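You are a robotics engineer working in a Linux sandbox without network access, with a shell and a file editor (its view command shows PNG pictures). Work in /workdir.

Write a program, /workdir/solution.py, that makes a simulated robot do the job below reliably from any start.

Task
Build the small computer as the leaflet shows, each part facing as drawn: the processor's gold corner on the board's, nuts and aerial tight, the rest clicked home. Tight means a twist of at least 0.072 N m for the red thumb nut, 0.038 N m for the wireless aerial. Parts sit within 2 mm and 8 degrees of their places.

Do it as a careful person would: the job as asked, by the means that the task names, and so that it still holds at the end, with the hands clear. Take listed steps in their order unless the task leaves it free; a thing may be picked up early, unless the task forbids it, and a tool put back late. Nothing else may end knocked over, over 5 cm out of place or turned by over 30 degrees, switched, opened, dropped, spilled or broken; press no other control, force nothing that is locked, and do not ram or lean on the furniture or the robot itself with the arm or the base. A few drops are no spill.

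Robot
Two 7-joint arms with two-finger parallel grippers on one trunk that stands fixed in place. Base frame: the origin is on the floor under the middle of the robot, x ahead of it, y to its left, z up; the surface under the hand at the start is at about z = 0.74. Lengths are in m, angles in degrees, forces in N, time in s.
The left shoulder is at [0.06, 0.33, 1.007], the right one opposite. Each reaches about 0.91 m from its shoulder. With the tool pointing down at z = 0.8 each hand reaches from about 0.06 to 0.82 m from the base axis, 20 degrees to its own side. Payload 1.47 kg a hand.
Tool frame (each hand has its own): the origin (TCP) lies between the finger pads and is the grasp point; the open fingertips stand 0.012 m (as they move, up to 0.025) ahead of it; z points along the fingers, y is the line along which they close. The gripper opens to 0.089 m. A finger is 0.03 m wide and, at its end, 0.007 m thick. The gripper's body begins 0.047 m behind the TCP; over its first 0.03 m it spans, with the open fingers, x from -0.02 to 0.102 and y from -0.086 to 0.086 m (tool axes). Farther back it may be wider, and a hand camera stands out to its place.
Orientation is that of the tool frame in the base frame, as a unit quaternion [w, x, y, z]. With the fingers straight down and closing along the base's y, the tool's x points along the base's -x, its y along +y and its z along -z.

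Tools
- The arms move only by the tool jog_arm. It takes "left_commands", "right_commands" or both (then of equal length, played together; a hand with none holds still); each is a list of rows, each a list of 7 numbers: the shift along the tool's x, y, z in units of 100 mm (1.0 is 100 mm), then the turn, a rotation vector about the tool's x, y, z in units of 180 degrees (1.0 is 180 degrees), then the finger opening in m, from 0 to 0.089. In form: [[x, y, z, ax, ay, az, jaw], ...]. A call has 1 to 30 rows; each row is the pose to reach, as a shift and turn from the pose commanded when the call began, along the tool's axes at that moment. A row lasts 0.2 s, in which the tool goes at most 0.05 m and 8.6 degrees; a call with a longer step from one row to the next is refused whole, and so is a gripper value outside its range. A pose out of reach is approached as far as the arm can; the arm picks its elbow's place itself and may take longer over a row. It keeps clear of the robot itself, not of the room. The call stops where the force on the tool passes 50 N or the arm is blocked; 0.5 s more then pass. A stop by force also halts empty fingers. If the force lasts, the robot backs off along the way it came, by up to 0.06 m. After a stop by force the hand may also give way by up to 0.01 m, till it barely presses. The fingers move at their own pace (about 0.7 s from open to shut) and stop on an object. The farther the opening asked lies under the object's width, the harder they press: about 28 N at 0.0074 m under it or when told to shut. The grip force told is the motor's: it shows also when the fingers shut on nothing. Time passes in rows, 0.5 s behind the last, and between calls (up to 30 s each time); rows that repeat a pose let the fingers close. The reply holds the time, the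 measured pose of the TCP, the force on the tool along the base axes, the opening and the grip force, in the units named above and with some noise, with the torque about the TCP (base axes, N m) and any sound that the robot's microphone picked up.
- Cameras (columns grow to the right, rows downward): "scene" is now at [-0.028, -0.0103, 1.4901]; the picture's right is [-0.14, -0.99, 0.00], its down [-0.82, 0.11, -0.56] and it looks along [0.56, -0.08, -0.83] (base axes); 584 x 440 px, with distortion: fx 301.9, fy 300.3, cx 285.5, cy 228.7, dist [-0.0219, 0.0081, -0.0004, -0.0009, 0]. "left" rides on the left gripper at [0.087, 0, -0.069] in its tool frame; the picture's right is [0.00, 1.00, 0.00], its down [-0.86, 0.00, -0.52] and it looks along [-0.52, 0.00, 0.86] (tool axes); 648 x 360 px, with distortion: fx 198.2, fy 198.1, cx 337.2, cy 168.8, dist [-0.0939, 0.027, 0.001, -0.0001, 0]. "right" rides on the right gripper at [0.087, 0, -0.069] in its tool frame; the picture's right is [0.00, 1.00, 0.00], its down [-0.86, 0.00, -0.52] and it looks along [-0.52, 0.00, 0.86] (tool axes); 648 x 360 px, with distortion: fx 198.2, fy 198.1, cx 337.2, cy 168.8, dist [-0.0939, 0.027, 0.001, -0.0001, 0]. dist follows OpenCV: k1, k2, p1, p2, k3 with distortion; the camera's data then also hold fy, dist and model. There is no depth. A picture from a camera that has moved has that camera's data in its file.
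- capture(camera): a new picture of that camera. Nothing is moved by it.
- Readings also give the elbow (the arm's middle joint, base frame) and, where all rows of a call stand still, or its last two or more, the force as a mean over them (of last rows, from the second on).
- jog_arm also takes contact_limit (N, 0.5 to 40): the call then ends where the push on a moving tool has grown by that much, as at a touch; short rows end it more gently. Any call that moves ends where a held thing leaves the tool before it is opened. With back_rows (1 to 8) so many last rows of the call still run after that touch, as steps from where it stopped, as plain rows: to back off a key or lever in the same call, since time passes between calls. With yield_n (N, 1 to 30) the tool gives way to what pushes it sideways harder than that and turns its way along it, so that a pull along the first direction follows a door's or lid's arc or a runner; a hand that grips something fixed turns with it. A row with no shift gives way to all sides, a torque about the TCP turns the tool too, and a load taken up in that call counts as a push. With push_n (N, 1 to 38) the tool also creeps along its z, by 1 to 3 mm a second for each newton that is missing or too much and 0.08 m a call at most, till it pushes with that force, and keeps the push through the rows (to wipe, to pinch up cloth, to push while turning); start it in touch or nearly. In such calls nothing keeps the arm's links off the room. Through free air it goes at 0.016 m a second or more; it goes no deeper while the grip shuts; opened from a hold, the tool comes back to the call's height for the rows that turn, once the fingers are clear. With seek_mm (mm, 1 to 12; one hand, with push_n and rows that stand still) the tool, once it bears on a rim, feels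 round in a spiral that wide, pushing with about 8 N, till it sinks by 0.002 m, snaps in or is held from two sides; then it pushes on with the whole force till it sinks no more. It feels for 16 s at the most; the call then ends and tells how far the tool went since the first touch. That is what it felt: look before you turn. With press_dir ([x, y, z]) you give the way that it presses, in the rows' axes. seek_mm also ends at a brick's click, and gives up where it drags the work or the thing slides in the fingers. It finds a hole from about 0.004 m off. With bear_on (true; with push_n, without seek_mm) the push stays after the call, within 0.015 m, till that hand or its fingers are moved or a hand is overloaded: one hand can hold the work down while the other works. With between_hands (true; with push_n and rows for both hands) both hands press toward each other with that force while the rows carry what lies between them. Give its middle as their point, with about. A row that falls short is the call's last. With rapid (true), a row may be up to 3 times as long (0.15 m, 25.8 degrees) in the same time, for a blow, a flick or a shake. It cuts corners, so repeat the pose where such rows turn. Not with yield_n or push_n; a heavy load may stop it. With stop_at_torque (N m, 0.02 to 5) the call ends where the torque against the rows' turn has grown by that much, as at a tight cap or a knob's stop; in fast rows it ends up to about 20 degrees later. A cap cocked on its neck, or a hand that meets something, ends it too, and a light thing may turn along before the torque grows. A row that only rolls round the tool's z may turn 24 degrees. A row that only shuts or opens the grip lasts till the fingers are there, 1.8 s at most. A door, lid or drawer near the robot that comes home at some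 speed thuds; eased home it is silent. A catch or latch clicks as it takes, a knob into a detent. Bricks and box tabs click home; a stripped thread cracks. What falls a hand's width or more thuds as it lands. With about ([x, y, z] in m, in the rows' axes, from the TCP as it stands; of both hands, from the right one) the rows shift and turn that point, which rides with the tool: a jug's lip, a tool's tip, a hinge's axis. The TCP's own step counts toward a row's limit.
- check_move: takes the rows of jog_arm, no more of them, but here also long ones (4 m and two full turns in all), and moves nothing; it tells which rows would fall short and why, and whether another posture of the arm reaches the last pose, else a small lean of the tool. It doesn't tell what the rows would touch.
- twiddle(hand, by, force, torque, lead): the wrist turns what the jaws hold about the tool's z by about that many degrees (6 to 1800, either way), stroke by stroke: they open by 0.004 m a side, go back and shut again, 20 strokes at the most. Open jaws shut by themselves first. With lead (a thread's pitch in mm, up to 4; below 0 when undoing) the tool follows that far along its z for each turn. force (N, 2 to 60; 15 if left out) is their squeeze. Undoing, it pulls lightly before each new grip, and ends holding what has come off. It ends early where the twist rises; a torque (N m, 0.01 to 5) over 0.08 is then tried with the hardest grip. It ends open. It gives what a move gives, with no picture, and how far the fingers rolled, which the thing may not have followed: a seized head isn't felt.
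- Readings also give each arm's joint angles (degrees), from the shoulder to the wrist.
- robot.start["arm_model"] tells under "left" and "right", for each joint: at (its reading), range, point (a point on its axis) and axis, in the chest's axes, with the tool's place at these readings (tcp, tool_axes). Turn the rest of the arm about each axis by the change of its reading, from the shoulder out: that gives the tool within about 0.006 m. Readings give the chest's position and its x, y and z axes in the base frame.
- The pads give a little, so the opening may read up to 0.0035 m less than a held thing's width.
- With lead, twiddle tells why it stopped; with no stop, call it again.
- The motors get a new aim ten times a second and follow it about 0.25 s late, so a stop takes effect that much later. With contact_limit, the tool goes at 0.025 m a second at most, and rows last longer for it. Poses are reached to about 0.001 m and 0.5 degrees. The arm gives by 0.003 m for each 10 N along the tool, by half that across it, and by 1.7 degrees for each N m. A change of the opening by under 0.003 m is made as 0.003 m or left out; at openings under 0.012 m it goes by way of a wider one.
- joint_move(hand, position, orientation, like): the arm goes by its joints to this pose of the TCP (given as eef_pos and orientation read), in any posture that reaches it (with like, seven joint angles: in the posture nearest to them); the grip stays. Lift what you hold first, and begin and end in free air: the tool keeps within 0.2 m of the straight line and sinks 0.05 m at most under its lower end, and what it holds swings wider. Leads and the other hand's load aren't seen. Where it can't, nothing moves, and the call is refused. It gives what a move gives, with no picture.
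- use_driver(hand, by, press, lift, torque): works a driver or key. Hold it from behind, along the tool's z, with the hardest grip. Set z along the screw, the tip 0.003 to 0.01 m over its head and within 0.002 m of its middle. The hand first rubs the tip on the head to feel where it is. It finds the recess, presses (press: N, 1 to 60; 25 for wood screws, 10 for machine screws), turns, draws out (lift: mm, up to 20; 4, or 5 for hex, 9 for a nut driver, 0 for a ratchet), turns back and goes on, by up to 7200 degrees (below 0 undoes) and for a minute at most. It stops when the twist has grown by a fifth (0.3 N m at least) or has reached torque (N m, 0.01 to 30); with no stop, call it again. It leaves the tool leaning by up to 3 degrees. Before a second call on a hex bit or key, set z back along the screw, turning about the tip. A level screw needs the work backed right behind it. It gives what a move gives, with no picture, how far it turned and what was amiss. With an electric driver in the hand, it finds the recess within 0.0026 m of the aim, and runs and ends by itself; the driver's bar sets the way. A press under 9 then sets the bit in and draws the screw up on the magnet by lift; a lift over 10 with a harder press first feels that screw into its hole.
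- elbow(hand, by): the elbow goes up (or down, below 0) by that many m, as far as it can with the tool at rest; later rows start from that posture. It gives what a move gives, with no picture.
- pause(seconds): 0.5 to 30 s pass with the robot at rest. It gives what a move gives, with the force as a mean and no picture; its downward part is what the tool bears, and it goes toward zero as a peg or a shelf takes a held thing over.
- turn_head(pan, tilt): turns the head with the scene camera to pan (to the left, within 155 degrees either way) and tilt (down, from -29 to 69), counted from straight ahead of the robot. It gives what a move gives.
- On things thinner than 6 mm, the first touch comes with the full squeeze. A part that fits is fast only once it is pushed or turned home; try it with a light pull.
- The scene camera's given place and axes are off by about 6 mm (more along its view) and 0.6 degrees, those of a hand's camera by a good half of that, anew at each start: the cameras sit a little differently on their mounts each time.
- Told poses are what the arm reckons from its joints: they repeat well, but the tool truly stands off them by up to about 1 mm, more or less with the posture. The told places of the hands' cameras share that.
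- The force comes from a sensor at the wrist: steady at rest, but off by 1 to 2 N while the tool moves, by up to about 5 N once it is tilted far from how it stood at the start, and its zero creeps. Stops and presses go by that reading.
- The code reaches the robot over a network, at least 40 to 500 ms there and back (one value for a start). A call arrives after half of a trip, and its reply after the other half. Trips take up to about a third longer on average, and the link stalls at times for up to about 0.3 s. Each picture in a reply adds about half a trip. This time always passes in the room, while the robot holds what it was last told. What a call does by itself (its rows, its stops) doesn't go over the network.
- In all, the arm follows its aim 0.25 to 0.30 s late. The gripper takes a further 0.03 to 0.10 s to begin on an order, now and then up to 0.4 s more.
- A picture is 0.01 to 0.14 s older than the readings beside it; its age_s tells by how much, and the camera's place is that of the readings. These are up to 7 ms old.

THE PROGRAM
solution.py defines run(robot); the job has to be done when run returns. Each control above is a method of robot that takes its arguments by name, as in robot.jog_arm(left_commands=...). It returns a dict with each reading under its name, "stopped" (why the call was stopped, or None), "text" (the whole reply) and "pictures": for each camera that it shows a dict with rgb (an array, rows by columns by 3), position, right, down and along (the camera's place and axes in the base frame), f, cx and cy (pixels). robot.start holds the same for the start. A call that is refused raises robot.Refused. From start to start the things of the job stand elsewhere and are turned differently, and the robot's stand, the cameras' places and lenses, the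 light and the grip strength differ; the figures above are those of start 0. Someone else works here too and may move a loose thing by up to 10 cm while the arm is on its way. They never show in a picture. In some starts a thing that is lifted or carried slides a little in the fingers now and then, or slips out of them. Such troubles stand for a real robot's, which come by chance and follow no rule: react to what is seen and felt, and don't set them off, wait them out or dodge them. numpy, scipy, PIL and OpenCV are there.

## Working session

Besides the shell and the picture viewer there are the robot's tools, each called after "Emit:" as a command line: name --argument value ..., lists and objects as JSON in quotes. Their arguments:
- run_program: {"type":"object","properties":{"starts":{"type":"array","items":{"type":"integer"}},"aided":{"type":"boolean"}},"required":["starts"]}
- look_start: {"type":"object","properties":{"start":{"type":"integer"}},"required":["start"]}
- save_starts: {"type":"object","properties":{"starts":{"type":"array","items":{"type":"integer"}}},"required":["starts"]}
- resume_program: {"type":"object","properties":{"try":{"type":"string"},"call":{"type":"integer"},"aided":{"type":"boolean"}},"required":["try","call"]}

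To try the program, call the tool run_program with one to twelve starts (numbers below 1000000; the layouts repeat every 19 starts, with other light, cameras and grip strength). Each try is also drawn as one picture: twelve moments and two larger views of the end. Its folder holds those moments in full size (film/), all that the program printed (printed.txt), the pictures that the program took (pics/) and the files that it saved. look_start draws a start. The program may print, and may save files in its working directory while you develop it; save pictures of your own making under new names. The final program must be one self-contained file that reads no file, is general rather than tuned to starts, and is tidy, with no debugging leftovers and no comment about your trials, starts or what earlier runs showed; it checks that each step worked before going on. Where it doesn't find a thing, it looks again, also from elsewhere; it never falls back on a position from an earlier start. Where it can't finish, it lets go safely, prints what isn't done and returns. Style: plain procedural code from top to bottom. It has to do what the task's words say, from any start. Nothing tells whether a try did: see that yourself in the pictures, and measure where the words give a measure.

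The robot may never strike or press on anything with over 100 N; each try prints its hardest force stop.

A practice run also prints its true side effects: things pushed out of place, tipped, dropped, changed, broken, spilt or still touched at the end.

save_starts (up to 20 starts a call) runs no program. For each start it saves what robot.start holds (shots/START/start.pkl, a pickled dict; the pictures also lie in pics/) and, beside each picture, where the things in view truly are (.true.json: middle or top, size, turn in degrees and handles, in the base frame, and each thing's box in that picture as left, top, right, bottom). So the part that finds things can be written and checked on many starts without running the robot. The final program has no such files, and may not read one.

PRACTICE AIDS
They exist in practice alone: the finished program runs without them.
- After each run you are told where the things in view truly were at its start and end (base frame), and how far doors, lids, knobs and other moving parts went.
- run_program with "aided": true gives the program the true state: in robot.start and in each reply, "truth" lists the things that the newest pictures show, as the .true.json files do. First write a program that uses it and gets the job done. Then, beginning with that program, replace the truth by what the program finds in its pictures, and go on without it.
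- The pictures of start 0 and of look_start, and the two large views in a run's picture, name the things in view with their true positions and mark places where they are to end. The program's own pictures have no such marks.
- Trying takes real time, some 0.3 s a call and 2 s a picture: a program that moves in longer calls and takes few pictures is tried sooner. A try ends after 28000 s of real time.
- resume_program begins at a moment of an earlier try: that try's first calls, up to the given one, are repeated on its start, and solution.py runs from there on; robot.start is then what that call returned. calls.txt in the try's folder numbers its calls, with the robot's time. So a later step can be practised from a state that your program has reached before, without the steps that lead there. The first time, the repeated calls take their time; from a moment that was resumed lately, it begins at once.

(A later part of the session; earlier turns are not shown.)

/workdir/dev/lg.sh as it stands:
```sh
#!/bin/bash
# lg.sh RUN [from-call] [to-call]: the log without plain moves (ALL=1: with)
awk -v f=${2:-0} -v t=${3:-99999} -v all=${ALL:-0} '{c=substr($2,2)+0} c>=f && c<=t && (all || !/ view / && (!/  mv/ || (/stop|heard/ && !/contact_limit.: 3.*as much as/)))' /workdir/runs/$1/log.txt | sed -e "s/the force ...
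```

```bash
cd /workdir && dev/lg.sh 020_start3
```

```text
c177 MARK step 11 fan
c177 plan fan right cost 5.2 50 [-283.9 0.2 0.4] [0. 0. 24.8]
c180 fit fan [1.3 -0.9 0.2 0. -0.0 0.2] e0.9 c0.84
c180 fan phase 4.7 0 3.4733859404883205
c180 plan fan right cost 3.9 50 [-283.6 0.3 0.4] [0. 0. 24.8]
c182 closed fan 50.0 50 [-0.1 -0.3 -0.1 -0.1 -0.1 -0.1] [0.0 -0.3 -0.3]
c187 load fan [1.5 0.0 -0.4 0.0 -0.6 -0.0] e0.6 c0.8 50.0
c187 group frame [0.9 -0.4 0. 0.0 -0.2 -0.0] e0.75
c189 fed [-0.3 -0.0 -1.5 0.1 0.0 0.2] [-0.2 0.2 -0.4] [0.0 0.0 -0.0]
c191 mv r [410.6 7.2 828.6] err [-0.2 -0. -1.9 0.0 -0.2 -0.] F [-10.3 -5. -23.7] w 50.0 {push_n: 24} {heard: snap}
c191 home True [-0.1 0.7 0.4 0.0 -0.2 0.0] [-10.3 -5. -23.7]
c196 group frame [0.1 0.3 0.0 -0.2 -0.1 0.0] e0.88
c196 seated fan [0.1 -0.1 -0.1 0.2 -0.2 -0.1] e0.8 c0.83
c196 MARK step 12 memory
c196 plan memory 1 right cost 6.8 3.8 [-90.0 0.2 0.1] [0. 0. 39.7]
c199 group holder [1.1 0.0 0.8 -0.0 0.1 -0.2] e0.87
c199 plan memory 1 right cost 6.2 3.8 [-90.3 0.1 0.0] [0. 0. 39.7]
c201 closed memory 1 4.0 3.8 [0.5 -0.2 0.3 -0.0 -0.2 0.2] [-0.3 0.2 -0.2]
c205 load memory 1 [-0.4 0.1 -0.2 0.0 -0.0 0.1] e0.5 c0.4 4.0
c205 group frame [0.0 0.2 0.3 -0.1 -0.2 -0.0] e0.83
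c207 fed [0.1 -0.1 -0.4 0.1 -0.0 0.0] [-0.1 0.3 -0.4] [0.0 0.0 -0.0]
c210 mv r [357. 7.1 803.3] err [0.3 0. -4.7 -0.2 -0.4 -0.1] F [-15.1 -7.3 -36.9] w 4.0 {push_n: 38} {heard: snap}
c210 home True [1.3 0.3 2.2 -0.4 -0.7 -0.3] [-15.1 -7.3 -36.9]
c216 group frame [0.9 -0.2 0.2 -0.3 0.2 0.0] e0.84
c216 seated memory 1 [-0.0 -0.1 -0.0 -0.4 0.1 -0.0] e0.5 c0.61
c216 MARK step 13 memory
c216 plan memory 2 right cost 5.8 3.8 [-90.3 0.1 0.0] [0. 0. 39.7]
c219 group holder [-0.1 -0.2 0.6 -0.0 0.1 0.0] e0.90
c219 plan memory 2 right cost 5.3 3.8 [-90.2 0.1 0.0] [0. 0. 39.7]
c221 closed memory 2 4.0 3.8 [-0.2 -0.0 -0.4 0.0 0.0 0.1] [0. 0.2 0.1]
c225 load memory 2 [0.1 0.0 0.0 -0.0 0.4 0.2] e0.5 c0.4 4.0
c225 group frame [-0.0 0.1 0.4 -0.3 0.2 0.0] e0.85
c227 fed [-0.5 0.2 -0.7 -0.2 0.0 -0.0] [0.1 -0.1 -0.3] [0. -0.0 -0.0]
c230 mv r [333.9 7.1 803.5] err [-0.4 -0.3 -5.2 -0.0 0.2 -0.] F [-10.1 -7. -38.0] w 4.0 {push_n: 38} {heard: snap}
c230 home True [1.2 0.8 1.4 -0.4 0.0 -0.2] [-10.1 -7. -38.0]
c236 group frame [-0.2 0.1 0.5 -0.4 0.2 0.0] e0.90
c236 seated memory 2 [-0.0 -0.2 0.0 -1.0 0.0 0.] e0.5 c0.56
c236 MARK step 14 graphics card
c236 plan graphics card right cost 6.2 65.7 [-178.7 1.1 0.0] [21.1 -3. 36.6]
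c239 fit graphics card [-0.5 -0.4 -2.7 -2.2 -0.5 -0.7] e0.7 c0.69
c239 plan graphics card right cost 5.8 65.7 [-179.4 -1.1 -0.0] [21.1 -3. 36.7]
c241 closed graphics card 66.0 65.7 [-0.0 -0.3 0.0 -0.1 -0.1 0.2] [-1.2 2.2 -13.4]
c245 load graphics card [0.1 0.0 -0.3 -0.0 0.7 -0.0] e0.5 c0.8 66.0
c247 meeting [0.2 0.2 1.3 0.1 -0.0 -0.4] 0.5882061437809072
c249 closed graphics card 12.8 12.8 [0.4 0.1 0.0 0.1 0.0 0.2] [1.5 -1.2 0.0]
c254 load graphics card [0.4 0.0 1.5 0.0 -0.7 0.0] e0.6 c0.4 12.8
c254 group frame [0.0 1.2 0.6 -0.0 0.1 0.2] e0.79
c256 fed [0.5 0.2 -4.1 0.0 -0.0 0.2] [-0.3 -0. -0.3] [0.0 0.0 0.0]
c259 mv l [399.5 62.4 829.5] err [-0.5 -0.6 -5.9 -0. 0.1 -0.1] F [-11.9 -9.3 -36.5] w 12.8 {push_n: 38} {heard: snap}
c259 home True [1.9 0.8 -1.8 0.3 -0.2 0.0] [-11.9 -9.3 -36.5]
c264 group frame [0.1 -0.1 0.7 0.0 0.3 -0.0] e0.81
c264 seated graphics card [-0.3 0.1 -0.1 -0.0 0.0 -0.1] e0.7 c0.46
c264 MARK step 15 power module
c264 plan power module right cost 20.0 8.6 [-180.2 0.1 0.0] [0.7 0. 41.5]
c268 group holder [-0.5 0.2 0.4 -0.1 0.1 0.1] e0.69
c268 plan power module right cost 19.0 8.6 [-180.0 0.1 0.1] [0.7 0. 41.5]
c270 closed power module 8.4 8.6 [-0.3 0.1 0.1 -0. 0.1 0.0] [0.4 0.2 -0.2]
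c273 load power module [0. -0.0 0.1 0.0 -0.2 -0.0] e0.4 c0.7 8.4
c273 group frame [-0.4 -0.6 -0.3 -0.1 0.2 -0.2] e0.71
c276 fed [0.1 -0.2 -7.4 -0.0 0.0 -0.0] [-0.7 1.3 -3.9] [-0.0 -0.0 -0.0]
c279 fed [0.6 -0.2 -7.7 0.0 -0.1 -0.0] [-1.9 1.2 -3.6] [-0.0 -0.1 -0.0]
c282 fed [-1.2 0.2 -10.6 0.0 -0.1 -0.0] [-0.1 0.7 -3.1] [-0. -0.2 -0.0]
c285 fed [-0.0 0.8 -10.5 0.0 -0.1 -0.0] [-0.1 0.7 -3.2] [-0.0 -0.1 -0.0]
c288 fed [-0.0 -2.7 -10.6 0.0 -0.1 -0.0] [0.9 0.7 -2.5] [0.0 -0.0 -0.0]
c291 fed [3.2 -0.7 -10.2 -0.0 0.4 0.0] [-0.8 1.6 -5.5] [-0.0 0.0 0.0]
c294 fed [-2.9 -1.5 -10.6 -0.0 0.1 0.0] [0.9 0.6 -3.2] [-0.0 -0.1 -0.0]
c297 fed [0.3 0.0 -8.3 0.2 0.1 0.0] [-0.4 -1.9 -2.4] [0.1 -0.0 -0.0]
c300 fed [1.6 -3.3 -10.5 0.0 0.1 0.0] [0.8 0.9 -2.6] [0.0 -0.0 -0.0]
c303 fed [-1.4 0.1 -10.6 0.0 0.1 0.0] [0.9 0.8 -2.8] [-0.0 -0.1 -0.0]
c306 fed [-2.1 -3.4 -10.6 0.0 0.0 0.0] [-0.0 0.7 -3.1] [-0. -0.1 -0.0]
```

```bash
cd /workdir && wc -l src/*.py && cat src/a_geometry.py src/b_models.py
```

```text
  155 src/a_geometry.py
  105 src/b_models.py
  205 src/c_fit.py
  130 src/d_find.py
  117 src/e_motion.py
  232 src/f_world.py
  216 src/g_pick.py
  164 src/h_job.py
 1324 total
"""Builds the small computer of the leaflet with a two-armed robot.

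Lengths are in mm and angles in degrees. A pose is a 4 x 4 matrix in the base frame.
"""
import itertools

import cv2
import numpy as np
from scipy.spatial.transform import Rotation

# ---------------------------------------------------------------- poses


def shift(x=0.0, y=0.0, z=0.0):
    pose = np.eye(4)
    pose[:3, 3] = x, y, z
    return pose


def turn(x=0.0, y=0.0, z=0.0):
    pose = np.eye(4)
    pose[:3, :3] = cv2.Rodrigues(np.radians([x, y, z]))[0]
    return pose


def from_six(six):
    return shift(*six[:3]) @ turn(*six[3:6])


def to_six(pose):
    return np.r_[pose[:3, 3], Rotation.from_matrix(pose[:3, :3]).as_rotvec(degrees=True)]


def inverse(pose):
    return np.linalg.inv(pose)


def apply(pose, points):
    return np.asarray(points, float) @ pose[:3, :3].T + pose[:3, 3]


def length(vectors):
    return np.linalg.norm(vectors, axis=-1)


def heading(pose):
    return np.degrees(np.arctan2(pose[1, 0], pose[0, 0]))


def wrap(angle, period=360.0):
    return (angle + period / 2) % period - period / 2


def at_height(pose, z):
    return shift(z=z - pose[2, 3]) @ pose


# ---------------------------------------------------------------- shapes: lists of convex solids


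def prism(outline, low, high, material):
    """A convex solid over a counter-clockwise outline."""
    outline = np.array(outline, float)
    count = len(outline)
    foot, top = np.c_[outline, [low] * count], np.c_[outline, [high] * count]
    up = np.tile([0.0, 0.0, 1.0], (count, 1))
    sides = np.cross(np.roll(foot, -1, 0) - foot, up)
    sides /= length(sides)[:, None]
    edges = np.vstack([np.stack([foot, np.roll(foot, -1, 0), sides, -up], 1),
                       np.stack([top, np.roll(top, -1, 0), sides, up], 1),
                       np.stack([foot, top, sides, np.roll(sides, 1, 0)], 1)])
    corners = np.vstack([foot, top])
    return {"edges": edges, "corners": corners, "material": material, "outlined": True,
            "middle": corners.mean(0), "radius": length(corners - corners.mean(0)).max(),
            "normals": np.vstack([sides, up[0], -up[0]]), "limits": np.r_[(sides * foot).sum(1), high, -low]}


def box(x0, x1, y0, y1, z0, z1, material="black"):
    return prism([(x0, y0), (x1, y0), (x1, y1), (x0, y1)], z0, z1, material)


def block(x, y, half_x, half_y, z0, z1, material="black"):
    return box(x - half_x, x + half_x, y - half_y, y + half_y, z0, z1, material)


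def rod(x, y, radius, z0, z1, material="black"):
    angles = np.radians(np.arange(0, 360, 18))
    return prism(np.c_[x + radius * np.cos(angles), y + radius * np.sin(angles)], z0, z1, material)


def plate(half_x, half_y, radius, z0, z1, material="black"):
    """A rectangle with rounded corners."""
    angles = np.radians([90 * quarter + part for quarter in range(4) for part in (0.1, 30, 60, 89.9)])
    ring = np.c_[np.cos(angles), np.sin(angles)]
    return prism(np.sign(ring) * [half_x - radius, half_y - radius] + radius * ring, z0, z1, material)


def faint(solid):
    """A solid whose outline doesn't show clearly in pictures."""
    return dict(solid, outlined=False)


def top_only(solid):
    """A solid whose outline shows clearly only along its top."""
    return dict(solid, edges=np.split(solid["edges"], 3)[1])


def square(half):
    return [(-half, -half), (half, -half), (half, half), (-half, half)]


def corners_of(shape, pose=np.eye(4)):
    return apply(pose, np.vstack([solid["corners"] for solid in shape]))


def placed(shape, pose):
    """The shape's solids carried to a pose."""
    solids = []
    for solid in shape:
        normals, edges = solid["normals"] @ pose[:3, :3].T, solid["edges"] @ pose[:3, :3].T
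        edges[:, :2] += pose[:3, 3]
        solids.append(dict(solid, edges=edges, normals=normals, limits=solid["limits"] + normals @ pose[:3, 3],
                           corners=apply(pose, solid["corners"]), middle=apply(pose, solid["middle"])))
    return solids


def separations(shape, other, pose):
    """For each pair of solids, how far the other's lies outside the best face of the shape's."""
    heights = np.vstack([solid["normals"] for solid in shape]) @ corners_of(other, pose).T
    heights -= np.concatenate([solid["limits"] for solid in shape])[:, None]
    heights = np.minimum.reduceat(heights, np.cumsum([0] + [len(solid["corners"]) for solid in other[:-1]]), 1)
    return np.maximum.reduceat(heights, np.cumsum([0] + [len(solid["limits"]) for solid in shape[:-1]]), 0)


def clearance(shape, pose, others):
    """The smallest gap between a shape and other shapes at their poses; below zero where they overlap."""
    return min([np.maximum(separations(shape, other, inverse(pose) @ at),
                           separations(other, shape, inverse(at) @ pose).T).min() for other, at in others], default=99)


def tip_depth(opening):
    """How far the fingertips stand ahead of the TCP; they swing on 55 mm links."""
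    return np.sqrt(55.0 ** 2 - (opening / 2 - 9.0) ** 2) - 30.3


def gripper_shape(opening):
    tip, half = tip_depth(opening), opening / 2
    solids = [box(-22, 22, -45, 45, -80, -45), box(-38, 38, -52, 52, -220, -80)]
    for side in (-1, 1):
        solids += [block(0, side * (half + 3.7), 15, 3.7, tip - 40, tip),
                   block(0, side * (half + 7), 8.5, 7, tip - 40, tip - 10.5),
                   block(0, side * (half + 10), 17, 10, tip - 60, tip - 36),
                   block(0, side * (half + 16), 12, 12, tip - 70, tip - 42),
                   block(0, side * (half + 26), 10, 16, -100, tip - 56)]
    return solids


# ---------------------------------------------------------------- the kit

TABLE = 740.0
STUDS = [(x - 20, y) for x, y in square(77)]
PORTS = [(-37.7, -23, 27), (-18.8, -1.4, 29), (2.8, 21.1, 15), (26.2, 39.8, 27)]

# All parts have the frame's axes when they are fitted: x toward the drive's dock, y away from the red stripe.
SHAPES = {
    "frame": [top_only(plate(124.7, 99.6, 8, -5, 0, "white")), box(-85, 45, -96.5, -91.5, 0, 0.2, "red"),
              block(102, -40, 7.9, 39.4, 0, 23), rod(104, 70, 5.5, 0, 12, "gold"), rod(104, 70, 3, 12, 17.5, "gold"),
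              *[rod(x, y, 2, 0, 20.5, "metal") for x, y in STUDS]],
    "leaflet": placed([box(-207, 207, 0, 310, -3, 0, "white")], turn(x=61)),
    "holder": [plate(114.8, 84.8, 6, -3, 0), faint(block(98, -20, 7.8, 39.4, 0, 23)),
               faint(block(-65, -64, 37, 3.6, 0, 8)), faint(block(-65, -18, 37, 3.6, 0, 8)),
               faint(block(-85, 48, 8, 28, 0, 8)), faint(block(33, 6, 3.6, 32, 0, 8))],
    "stand": [block(0, 0, 55, 55, -26.6, -1.6)],
    "spacer": [rod(0, 0, 6.55, 0, 14)],
    "board": [block(0, 0, 85, 85, -1.6, 0, "blue"), *[rod(x, y, 5.1, 0, 0.1, "gold") for x, y in square(77)],
              block(0, 14, 16.6, 16.6, 3.8, 4, "gold"), *[faint(block(x, y + 14, 5.5, 5.5, 0, 3.7)) for x, y in square(17)],
              prism([(-34.2, -20.1), (-18.8, -20.1), (-34.2, -4.6)], 0, 0.1, "gold"),
              block(0, -40, 36.7, 3.6, 0, 7), block(0, -64, 36.7, 3.6, 0, 7),
              block(-64, 0, 3.6, 30.9, 0, 10, "white"), block(64, 0, 7.2, 27.5, 0, 12.2, "white"),
              *[rod(x, 14, 3.8, 0, 11.5, "white") for x in (-35, 35)],
              *[faint(rod(x, 14, 1.9, 11.5, 20, "white")) for x in (-35, 35)],
              *[block(12.08 * k, 50.8, 3.6, 3.6, 0, 5, "metal") for k in range(-2, 3)],
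              *[faint(box(x0, x1, 63, 85, 0, top - 0.2, "metal")) for x0, x1, top in PORTS],
              *[box(x0, x1, 63, 85, top - 0.2, top, "white") for x0, x1, top in PORTS]],
    "nut": [rod(0, 0, 8.05, 3, 13, "red"), rod(0, 0, 5, 0, 3, "red"), rod(0, 0, 2.1, 13, 13.1, "hole")],
    "processor": [block(0, 0, 18.8, 18.8, 0, 1.4, "green"), faint(block(0, 0, 15.3, 15.3, 1.4, 4.1, "white")),
                  block(0, 0, 15.3, 15.3, 4.1, 4.2, "white"),
                  prism([(-15.3, -15.3), (-3.5, -15.3), (-15.3, -3.5)], 4.2, 4.3, "gold")],
    "heat sink": [block(0, 0, 26.6, 27, 0, 29.5, "metal"), *[block(x, 0, 7.5, 7, 3.5, 5, "white") for x in (-34.5, 34.5)],
                  *[block(x, 0, 2.3, 2.3, 5, 5.1, "hole") for x in (-35, 35)],
                  *[block(x, y, 3.7, 3.7, 29.5, 29.7) for x, y in square(20)],
                  *[faint(rod(x, y, 1.7, 29.7, 34.5)) for x, y in square(20)]],
    "fan": [plate(25, 25, 4.9, 0, 14.6), faint(rod(0, 0, 17, 14.6, 14.65, "blue")), rod(0, 0, 6, 14.65, 14.7, "white")],
    "memory": [block(0, 0, 34, 0.7, 0, 30, "green"), faint(block(0, 0, 30, 1.9, 11, 25)),
               box(-29, 5.1, -2.1, -1.9, 12.6, 23.8, "white")],
    "graphics card": [box(-0.8, 0.8, -50, 55.6, 8, 62.2, "red"), faint(box(-0.8, 0.8, -28, 28, 3.8, 8, "red")),
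                      box(-0.8, 0.8, -28, -18, 0, 3.8, "gold"), box(-0.8, 0.8, -14, 28, 0, 3.8, "gold"),
                      box(0.8, 12, -35.9, 29.8, 16.9, 56.8), box(-4.7, 13.8, 55.6, 56.6, 12.1, 70.4, "metal"),
                      box(0.8, 7.4, 44.3, 55.6, 26.3, 41.8, "metal")],
    "power module": [block(0, 0, 4.2, 24.9, 0, 13, "white"), box(-3.6, -1.9, -23, 23, 13, 40, "gold"),
                     faint(box(-1.9, 5.5, -19, 19, 14, 37))],
    "aerial": [rod(0, 0, 6.1, 0, 22), faint(rod(0, 0, 5.6, 22, 36)), rod(0, 0, 4.5, 36, 65), rod(0, 0, 3.9, 65, 100)],
    "drive": [block(0, 0, 3.3, 34.9, 0, 100), box(3.3, 3.5, -28.5, 28.5, 50.3, 59.5, "green")],
}

LYING_FACE_UP = turn(y=-90)
LYING_FACE_DOWN = turn(y=90)

# How each thing rests on the table, and the step and range of the turns in which to look for it.
RESTS = {"frame": ([shift(z=12)], 6, 360), "board": ([shift(z=26.6)], 6, 360), "holder": ([shift(z=3)], 6, 360),
         "leaflet": ([shift(z=3) @ turn(z=-135)], 3, 90), "spacer": ([shift()], 360, 360), "nut": ([shift()], 360, 360),
         "processor": ([shift(z=14)], 15, 360), "heat sink": ([shift()], 10, 180), "fan": ([shift()], 10, 90),
         "graphics card": ([shift(35, 0, 4) @ LYING_FACE_UP, shift(-35, 0, 13) @ LYING_FACE_DOWN], 10, 360)}

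IN_HOLDER = {"memory 1": shift(-65, -64, 3), "memory 2": shift(-65, -18, 3), "power module": shift(-85, 48, 1),
             "aerial": shift(-30, 60, 3), "drive": shift(98, -20, 1)}

# Where a thing looks otherwise from afar than its shape tells: the leaflet's foot and the filled holder.
LOOKS = {"leaflet": [box(-207, 207, 0, 24, 0, 3, "white"), box(-225, 225, 24, 50, 20, 30, "white")],
         "holder": SHAPES["holder"] + [block(-65, -64, 34, 5, 0, 23, "green"), block(-65, -18, 34, 5, 0, 23, "green"),
                                       block(-87, 48, 4, 23, 0, 25, "gold")]}

# The grips with which parts are fitted: x, y and height of the fingertips in the part, the yaw and the part's width.
GRIPS = {"spacer": [(0, 0, 2.5, yaw, 13) for yaw in range(0, 180, 15)],
         "nut": [(0, 0, 3, yaw, 16) for yaw in range(0, 180, 15)],
         "board": [(0, -52, 0.8, 0, 31.2), (0, -52, 0.8, 90, 73.4)],
         "processor": [(0, 0, -1.5, 0, 37.6), (0, 0, -1.5, 90, 37.6)],
         "heat sink": [(0, 0, 10, 0, 54), (0, 0, 15, 90, 54)],
         "fan": [(0, 0, 2.5, 0, 50), (0, 0, 2.5, 90, 50)],
         "memory": [(0, 0, 15.5, 0, 3.8)],
         "graphics card": [(5.6, 0, 38, 90, 12.8)],
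         "power module": [(0.7, 0, 17, 90, 8.6)],
         "aerial": [(0, 0, 48, yaw, 9) for yaw in range(0, 180, 15)],
         "drive": [(0, 0, 66, 90, 7)]}
ROUND = ("spacer", "nut", "aerial")

# Where a lying part can be pinched: a point, the axis along which the fingers close and the width.
PINCHES = {"graphics card": [((6.4, -3, 36.9), 1, 65.7), ((6.4, -3, 36.9), 2, 40), ((6.4, -29, 36.9), 2, 40),
                             ((6.4, 23, 36.9), 2, 40), ((0, -44, 35.1), 2, 54.2), ((0, -24, 31.1), 2, 62.2),
                             ((0, 22, 31.1), 2, 62.2)]}

# Where a fingertip presses each part home, and the twist in N m to which the screwed ones are tightened.
TOPS = {"processor": (0, 0, 4.3), "heat sink": (0, 0, 29.5), "fan": (0, 0, 14.6), "memory": (0, 0, 30),
        "graphics card": (0, 0, 62.2), "power module": (-2.7, 0, 40), "drive": (0, 0, 100)}
TWISTS = {"nut": 0.12, "aerial": 0.09}

# The leaflet's steps: each part, its seat in the frame, and how far over the seat it begins to enter.
BOARD_SEAT = shift(-20, 0, 15.6)
STEPS = [*[("spacer", shift(x, y), 20.7) for x, y in STUDS],
         ("board", BOARD_SEAT, 6.7),
         *[("nut", shift(x, y, 15.6), 5.1) for x, y in STUDS],
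         ("processor", BOARD_SEAT @ shift(0, 14, 3.8), 4.5),
         ("heat sink", BOARD_SEAT @ shift(0, 14, 8.8), 7.7),
         ("fan", BOARD_SEAT @ shift(0, 14, 38.8), 5),
         ("memory", BOARD_SEAT @ shift(0, -40, 2.4), 5),
         ("memory", BOARD_SEAT @ shift(0, -64, 2.4), 5),
         ("graphics card", BOARD_SEAT @ shift(-64, 0, 2.4), 8),
         ("power module", BOARD_SEAT @ shift(64, 0, 2.4), 9.8),
         ("aerial", shift(104, 70, 13.4), 5),
         ("drive", shift(102, -40, 3), 20)]
```

```bash
cd /workdir && cat src/c_fit.py src/d_find.py
```

```text
# ---------------------------------------------------------------- fitting shapes to pictures

# For each material, a mix of red, green and blue that is higher on it than beside it.
CONTRAST = {"black": (-1, -1, -1), "red": (1, -0.8, -0.5), "gold": (1, 0, -1), "white": (1, 0, -0.3),
            "blue": (0, -1, 0.6), "green": (0, 0, 0), "metal": (0, 0, 0), "hole": (0, 0, 0)}


def project(lens, points):
    """Pixels of points given in the camera's frame."""
    fx, fy, cx, cy, k1, k2, p1, p2 = lens
    depth = np.maximum(points[..., 2], 1.0)
    x, y = np.clip(points[..., 0] / depth, -5, 5), np.clip(points[..., 1] / depth, -5, 5)
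    r2 = x * x + y * y
    scale = 1 + r2 * (k1 + r2 * k2)
    return np.stack([fx * (x * scale + 2 * p1 * x * y + p2 * (r2 + 2 * x * x)) + cx,
                     fy * (y * scale + p1 * (r2 + 2 * y * y) + 2 * p2 * x * y) + cy], -1)


def pixels_of(view, points):
    return project(view["lens"], apply(inverse(view["pose"]), points))


def sample(image, pixels):
    """The image at an array of pixels with two leading axes; zero outside the picture."""
    return cv2.remap(image, np.clip(pixels, -9, 9999).astype(np.float32), None, cv2.INTER_LINEAR)


def hidden(points, eye, solids, grow):
    """Which points have one of the solids, grown by a margin, between them and the eye."""
    result = np.zeros(len(points), bool)
    rays = (points - eye) / length(points - eye)[:, None]
    for solid in solids:
        middle = solid["middle"] - eye
        near = np.flatnonzero(middle @ middle - (rays @ middle) ** 2 < (solid["radius"] + 2 * abs(grow)) ** 2)
        start = solid["normals"] @ eye - solid["limits"] - grow
        slope = (points[near] - eye) @ solid["normals"].T + 1e-9
        enter = np.where(slope < 0, -start / slope, 0).max(1, initial=0)
        leave = np.where(slope > 0, -start / slope, 1).min(1, initial=1)
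        result[near[enter < leave]] = True
    return result


def in_sight(view, points, others=()):
    """Which points of the base frame the view shows, past its own gripper and other things."""
    pixels = pixels_of(view, points)
    seen = ((pixels > 4) & (pixels < np.array(view["image"].shape[1::-1]) - 5)).all(1)
    for shape, pose in [(gripper_shape(view["opening"]), view["tool"]), *others]:
        back = inverse(pose)
        seen[seen] = ~hidden(apply(back, points[seen]), apply(back, view["pose"][:3, 3]), shape, 1.2)
    return seen


def outline(view, shape, pose, others=()):
    """Points on the visible outlines of a shape's solids, with their outward directions in the picture."""
    drawn = [solid for solid in shape if solid["outlined"]]
    edges = np.vstack([solid["edges"] for solid in drawn])
    contrast = np.vstack([[CONTRAST[solid["material"]]] * len(solid["edges"]) for solid in drawn])
    to_camera = inverse(view["pose"]) @ pose
    eye = inverse(to_camera)[:3, 3]
    facing = ((eye - edges[:, :1]) * edges[:, 2:]).sum(2) > 0
    ends = edges[:, :2] - eye
    ends /= length(ends)[..., None]
    span = view["lens"][0] * length(ends[:, 0] - ends[:, 1])
    counts = np.where(facing[:, 0] != facing[:, 1], np.ceil(span / 2 - 0.15), 0).astype(int)
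    edge = np.repeat(np.arange(len(edges)), counts)
    along = (np.arange(len(edge)) - (np.cumsum(counts) - counts)[edge] + 0.5) / counts[edge]
    run = edges[edge, 1] - edges[edge, 0]
    points = edges[edge, 0] + along[:, None] * run
    keep = in_sight(view, apply(pose, points), others)
    keep[keep] = ~hidden(points[keep], eye, shape, -0.1)
    points, run, edge, along = points[keep], run[keep], edge[keep], along[keep]
    pixels = project(view["lens"], apply(to_camera, points))
    tangent = project(view["lens"], apply(to_camera, points + 1e-3 * run)) - pixels
    normal = tangent[:, ::-1] * [1, -1] / (length(tangent)[:, None] + 1e-12)
    outward = np.cross(run, points - eye)
    outward *= (np.sign((outward * edges[edge, 2:].sum(1)).sum(1)) / length(outward))[:, None]
    outward = project(view["lens"], apply(to_camera, points + 0.1 * outward)) - pixels
    normal *= np.where((normal * outward).sum(1) < 0, -1, 1)[:, None]
    return {"points": points, "pixels": pixels, "normal": normal, "contrast": contrast[edge],
            "edge": edge, "along": along,  # DEV
            "weight": span[edge] / counts[edge] / 2}


def edge_strength(view, line, pixels, spread):
    """Change of colour across the outline at trial pixels (one row a point), where its sense fits the material."""
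    tangent = line["normal"][:, None, ::-1] * [1, -1]
    slopes = [sum(sample(image, pixels + step * tangent) for step in spread) for image in view["slopes"]]
    inward = -(slopes[0] * line["normal"][:, None, :1] + slopes[1] * line["normal"][:, None, 1:]) / len(spread)
    return length(inward), (inward * line["contrast"][:, None]).sum(2) >= 0


def match_edges(view, shape, pose, reach, others=()):
    """The outline, with the offset in pixels from each point to the picture's edge nearby."""
    line = outline(view, shape, pose, others)
    if not len(line["points"]):
        return dict(line, offset=np.zeros(0), trust=np.zeros(0))
    steps = np.arange(-2 * reach - 0.5, 2 * reach + 0.6, 0.5)
    trials = line["pixels"][:, None] + steps[:, None] * line["normal"][:, None]
    strength, sensible = edge_strength(view, line, trials, (-1.5, 0, 1.5))
    before, here, after = strength[:, :-2], strength[:, 1:-1], strength[:, 2:]
    peak = (here > before) & (here >= after) & sensible[:, 1:-1]
    merit = peak * here * np.exp(-0.5 * (steps[1:-1] / reach) ** 2)
    best = np.arange(len(merit)), merit.argmax(1)
    bend = np.maximum(2 * here[best] - before[best] - after[best], 1e-6)
    line["offset"] = steps[1:-1][best[1]] + np.clip(0.25 * (after[best] - before[best]) / bend, -0.25, 0.25)
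    line["trust"] = peak[best] * np.clip((here[best] - view["grain"]) / 6, 0, 1)
    return line


def misses(line, lens, to_camera):
    moved = project(lens, apply(to_camera, line["points"])) - line["pixels"]
    return (moved * line["normal"]).sum(1) - line["offset"]


def least_misses(errors, weight, values, leeway, scale):
    """Robust Gauss-Newton steps; each value is drawn toward zero by its leeway."""
    first = errors(values)
    slope = np.stack([(errors(values + 0.01 * step) - first) / 0.01 for step in np.eye(len(values))], 1)
    pull, change = 1 / np.square(leeway), np.zeros(len(values))
    for _ in range(6):
        firm = weight / (1 + ((first + slope @ change) / scale) ** 2)
        change = -np.linalg.solve((slope.T * firm) @ slope + np.diag(pull), (slope.T * firm) @ first + pull * values)
    return values + change


def support(lines):
    """The share of the outlines that lies on edges of the pictures."""
    found = sum((line["weight"] * line["trust"] * (abs(line["offset"]) < 0.8)).sum() for line in lines)
    return found / (sum(line["weight"].sum() for line in lines) + 2)


def refine(shape, pose, views, leeway, others=(), reach=2.5):
    """The pose near the given one whose outlines fit the views best, and its support.

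    The leeway tells how far it may stray along and about each of its own axes.
    """
    six = np.zeros(6)
    for width in (reach, reach, 0.5 * reach + 0.5, 1.0, 1.0):
        lines = [match_edges(view, shape, pose @ from_six(six), width, others) for view in views]
        starts = [inverse(view["pose"]) @ pose for view in views]

        def errors(values):
            return np.concatenate([misses(line, view["lens"], start @ from_six(values))
                                   for line, view, start in zip(lines, views, starts)])
        weight = np.concatenate([line["weight"] * line["trust"] for line in lines])
        six = least_misses(errors, weight, six, leeway, 0.4 * width)
    return pose @ from_six(six), support(lines)


def search(shape, poses, views, offsets, others=()):
    """Among the poses, each moved by each of the offsets, the one with most edges under its outlines."""
    best, best_score = poses[0], -1.0
    for pose in poses:
        score, total = np.zeros(len(offsets)), 2.0
        for view in views:
            line = outline(view, shape, pose, others)
            line = {key: value[::1 + len(value) // 250] for key, value in line.items()}
            if len(line["points"]):
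                points = apply(pose, line["points"])[:, None] + offsets
                pixels = pixels_of(view, points)
                strength, sensible = edge_strength(view, line, pixels, (0,))
                score += line["weight"] @ (sensible * strength / (strength + 10))
                total += line["weight"].sum()
        if score.max() / total > best_score:
            best, best_score = shift(*offsets[score.argmax()]) @ pose, score.max() / total
    return best


def lattice(step, *spans):
    """Offsets on a grid that reaches each span either way."""
    return np.array(list(itertools.product(*[step * np.arange(-(span // step), span // step + 1) for span in spans])))


def make_view(shot, camera):
    """A hand camera's picture in balanced colours, with its true pose and that of the tool that carries it."""
    picture = shot["picture"]
    image = np.float32(picture["rgb"] * camera["gains"])
    smooth = cv2.GaussianBlur(image, (0, 0), 0.6)
    slopes = [cv2.Scharr(smooth, -1, 1, 0, scale=1 / 32), cv2.Scharr(smooth, -1, 0, 1, scale=1 / 32)]
    return dict(shot, image=image, slopes=slopes, grain=1.5 * np.median(length(slopes[0][::4, ::4])),
                pose=shot["told"] @ camera["error"], tool=shot["told"] @ inverse(camera["mount"]),
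                lens=np.r_[picture["f"], picture["fy"], picture["cx"] - 0.5, picture["cy"] - 0.5, picture["dist"][:4]])


def camera_error(shape, pose, views):
    """How a hand camera sits off its told place, from views of one thing, and that thing's pose.

    Each view may stray a little by itself too, as the arm does.
    """
    leeway = np.r_[4, 4, 5, 0.4, 0.4, 0.4, 9, 9, 0.3, 0.2, 0.2, 3, [0.4, 0.4, 0.4, 0.1, 0.1, 0.1] * len(views)]
    values = np.zeros(len(leeway))

    def strayed(values):
        return [dict(view, pose=view["tool"] @ from_six(stray) @ inverse(view["tool"]) @ view["told"] @ from_six(values))
                for view, stray in zip(views, values[12:].reshape(-1, 6))]

    def errors(values):
        return np.concatenate([misses(line, view["lens"], inverse(view["pose"]) @ pose @ from_six(values[6:]))
                               for line, view in zip(lines, strayed(values))])
    for reach in (8, 6, 4, 2.5, 1.5, 1, 1):
        lines = [match_edges(view, shape, pose @ from_six(values[6:]), reach) for view in strayed(values)]
        weight = np.concatenate([line["weight"] * line["trust"] for line in lines])
        values = least_misses(errors, weight, values, leeway, 0.4 * reach)
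    return from_six(values), pose @ from_six(values[6:]), support(lines)


# ---------------------------------------------------------------- finding things by their colours

TABLE_COLOUR = np.array([88.0, 120.0, 137.0])

# Each material's brightness, redness and blueness, and the spread of each.
COLOURS = {"table": (4.8, -0.21, 0.12, 0.33, 0.055, 0.045), "black": (3.75, -0.05, 0.01, 0.3, 0.07, 0.08),
           "white": (5.15, -0.03, -0.04, 0.3, 0.05, 0.06), "metal": (4.5, -0.05, -0.02, 0.28, 0.055, 0.06),
           "red": (4.35, 0.7, -0.02, 0.5, 0.3, 0.08), "gold": (4.7, 0.2, -0.45, 0.4, 0.1, 0.15),
           "blue": (4.4, -0.19, 0.45, 0.45, 0.09, 0.15), "green": (3.95, -0.24, -0.16, 0.35, 0.09, 0.06)}


def material_shares(rgb):
    """For each material, how well each colour of an array fits it, from 0 to 1."""
    level = rgb.mean(-1)
    tint = np.stack([np.log(level + 10), *[(rgb[..., k] - rgb[..., 1]) / (level + 25) for k in (0, 2)]], -1)
    odds = np.array([(1 + (((tint - np.float32(colour[:3])) / np.float32(colour[3:])) ** 2).sum(-1) / 6) ** -4
                     for colour in COLOURS.values()])
    return dict(zip(COLOURS, odds / odds.max(0)))


def colour_balance(views):
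    """The gains that give the table its usual colour."""
    points = lattice(10, 200, 500, 0) + [480, 0, TABLE]
    colours = [sample(view["image"], pixels_of(view, points)[None])[0][in_sight(view, points)] for view in views]
    return TABLE_COLOUR / np.median(np.vstack(colours), 0)


def first_hits(shape, eye, rays):
    """Where each ray from the eye first meets the shape, as a multiple of the ray, and the material there."""
    depth, material = np.full(len(rays), np.inf), np.full(len(rays), "table")
    for solid in [solid for solid in shape if solid["material"] in COLOURS]:
        start, slope = solid["normals"] @ eye - solid["limits"], rays @ solid["normals"].T + 1e-9
        enter = np.where(slope < 0, -start / slope, 0).max(1)
        hit = enter < np.minimum(np.where(slope > 0, -start / slope, np.inf).min(1), depth)
        depth[hit], material[hit] = enter[hit], solid["material"]
    return depth, material


def material_weights(materials):
    """Weights that let a material count by the root of its share of the samples."""
    _, which, counts = np.unique(materials, return_inverse=True, return_counts=True)
    return counts[which] ** -0.5 / np.sqrt(counts).sum()


def likeness(shape, pose, views, others=()):
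    """How well the colours in the views fit the shape at this pose, from 0 to 1."""
    corners = corners_of(shape)
    aims = np.random.default_rng(0).uniform(corners.min(0), corners.max(0), (900, 3))
    colours, materials = [], []
    for view in views:
        eye = apply(inverse(pose), view["pose"][:3, 3])
        depth, material = first_hits(shape, eye, aims - eye)
        points = apply(pose, eye + (aims - eye) * np.minimum(depth, 9)[:, None])
        seen = np.isfinite(depth) & in_sight(view, points, others)
        colours.append(sample(view["image"], pixels_of(view, points)[None])[0][seen])
        materials.extend(material[seen])
    if len(materials) < 10:
        return 0.0
    shares = material_shares(np.vstack(colours))
    return material_weights(materials) @ [shares[name][k] for k, name in enumerate(materials)]


def uncovered(view, covers):
    """An image that is 1 where the view looks past its own gripper and the covering things."""
    mask = np.ones(view["image"].shape[:2], np.float32)
    for shape, pose in [(gripper_shape(view["opening"])[2:], view["tool"]), *covers]:
        for solid in shape:
            pixels = pixels_of(view, apply(pose, solid["corners"]))
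            if abs(pixels).max() < 1500:
                cv2.fillConvexPoly(mask, cv2.convexHull(np.int32(pixels.round())), 0)
    mask[int(pixels_of(view, apply(view["tool"], [22, 0, -38]))[1]):] = 0
    return cv2.erode(mask, np.ones((3, 3)), borderValue=0)


def new_chart(views, cell, covers=(), middle=(490, 0), span=(350, 660)):
    """A chart from above of the table round a point, made from the views."""
    axes = [middle[k] + cell * np.arange(-(span[k] // cell), span[k] // cell + 1) for k in (0, 1)]
    sources = [(view, uncovered(view, covers), material_shares(view["image"])) for view in views]
    chart = {"cell": cell, "cells": np.stack(np.meshgrid(*axes, indexing="ij"), -1), "sources": sources, "layers": {}}
    bare = cv2.morphologyEx(np.uint8(chart_layer(chart, TABLE)["table"] > 0.8), cv2.MORPH_OPEN, np.ones((5, 5)))
    chart["on table"] = cv2.fillConvexPoly(bare, cv2.convexHull(cv2.findNonZero(bare)), 1) if bare.any() else bare
    return chart


def chart_layer(chart, height):
    """The material shares of the chart's cells at a height. Steep views count most."""
    if height not in chart["layers"]:
        points = np.dstack([chart["cells"], np.full(chart["cells"].shape[:2], height)])
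        sums, total = dict.fromkeys(COLOURS, 0), np.float32(1e-5)
        for view, clear, shares in chart["sources"]:
            pixels, rays = pixels_of(view, points), view["pose"][:3, 3] - points
            weight = sample(clear, pixels) * np.float32(np.maximum(rays[..., 2], 0) / length(rays)) ** 8
            sums = {name: sums[name] + weight * sample(shares[name], pixels) for name in sums}
            total = total + weight
        chart["layers"][height] = {name: sums[name] / total for name in sums}
    return chart["layers"][height]


def template_scores(chart, shape, pose):
    """How well the shape, seen from above with bare table round it, fits at each cell of the chart."""
    cell = chart["cell"]
    half = int(abs(corners_of(shape, pose)[:, :2]).max() / cell) + 4
    eye = apply(inverse(pose), [0, 0, TABLE + 1e5])
    ground = lattice(cell, half * cell, half * cell, 0) + [0, 0, TABLE]
    depth, material = (part.reshape(2 * half + 1, -1) for part in first_hits(shape, eye, apply(inverse(pose), ground) - eye))
    heights = TABLE + 3 * np.round(np.sqrt((1 - np.minimum(depth, 1)) * 1e5 / 3)) ** 2
    distance = cv2.distanceTransform(np.uint8(material == "table"), cv2.DIST_L2, 3)
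    used = (distance == 0) | ((distance > 1.2) & (distance < 3.2))
    logs, weights = [], []
    for name in np.unique(material[used]):
        cells = used & (material == name)
        share = sum(cv2.filter2D(chart_layer(chart, height)[name], -1, np.float32(cells & (heights == height)),
                                 borderType=cv2.BORDER_REPLICATE) for height in np.unique(heights[cells]))
        logs.append(np.log(0.05 + 0.95 * share / int(cells.sum())))
        weights.append(int(cells.sum()) ** 0.4)
    return np.exp(sum(weight * log for weight, log in zip(weights, logs)) / sum(weights)) * chart["on table"]


def spot(chart, shape, poses, count=1):
    """The best places in the chart for the shape in one of the poses, best first, as (pose, score)."""
    scores = np.array([template_scores(chart, shape, pose) for pose in poses])
    best, found = scores.max(0), []
    for _ in range(count):
        row, column = np.unravel_index(best.argmax(), best.shape)
        place = chart["cells"][row, column]
        found.append((shift(*place) @ poses[scores[:, row, column].argmax()], best[row, column]))
        best[length(chart["cells"] - place) < 14] = 0
    return found
```

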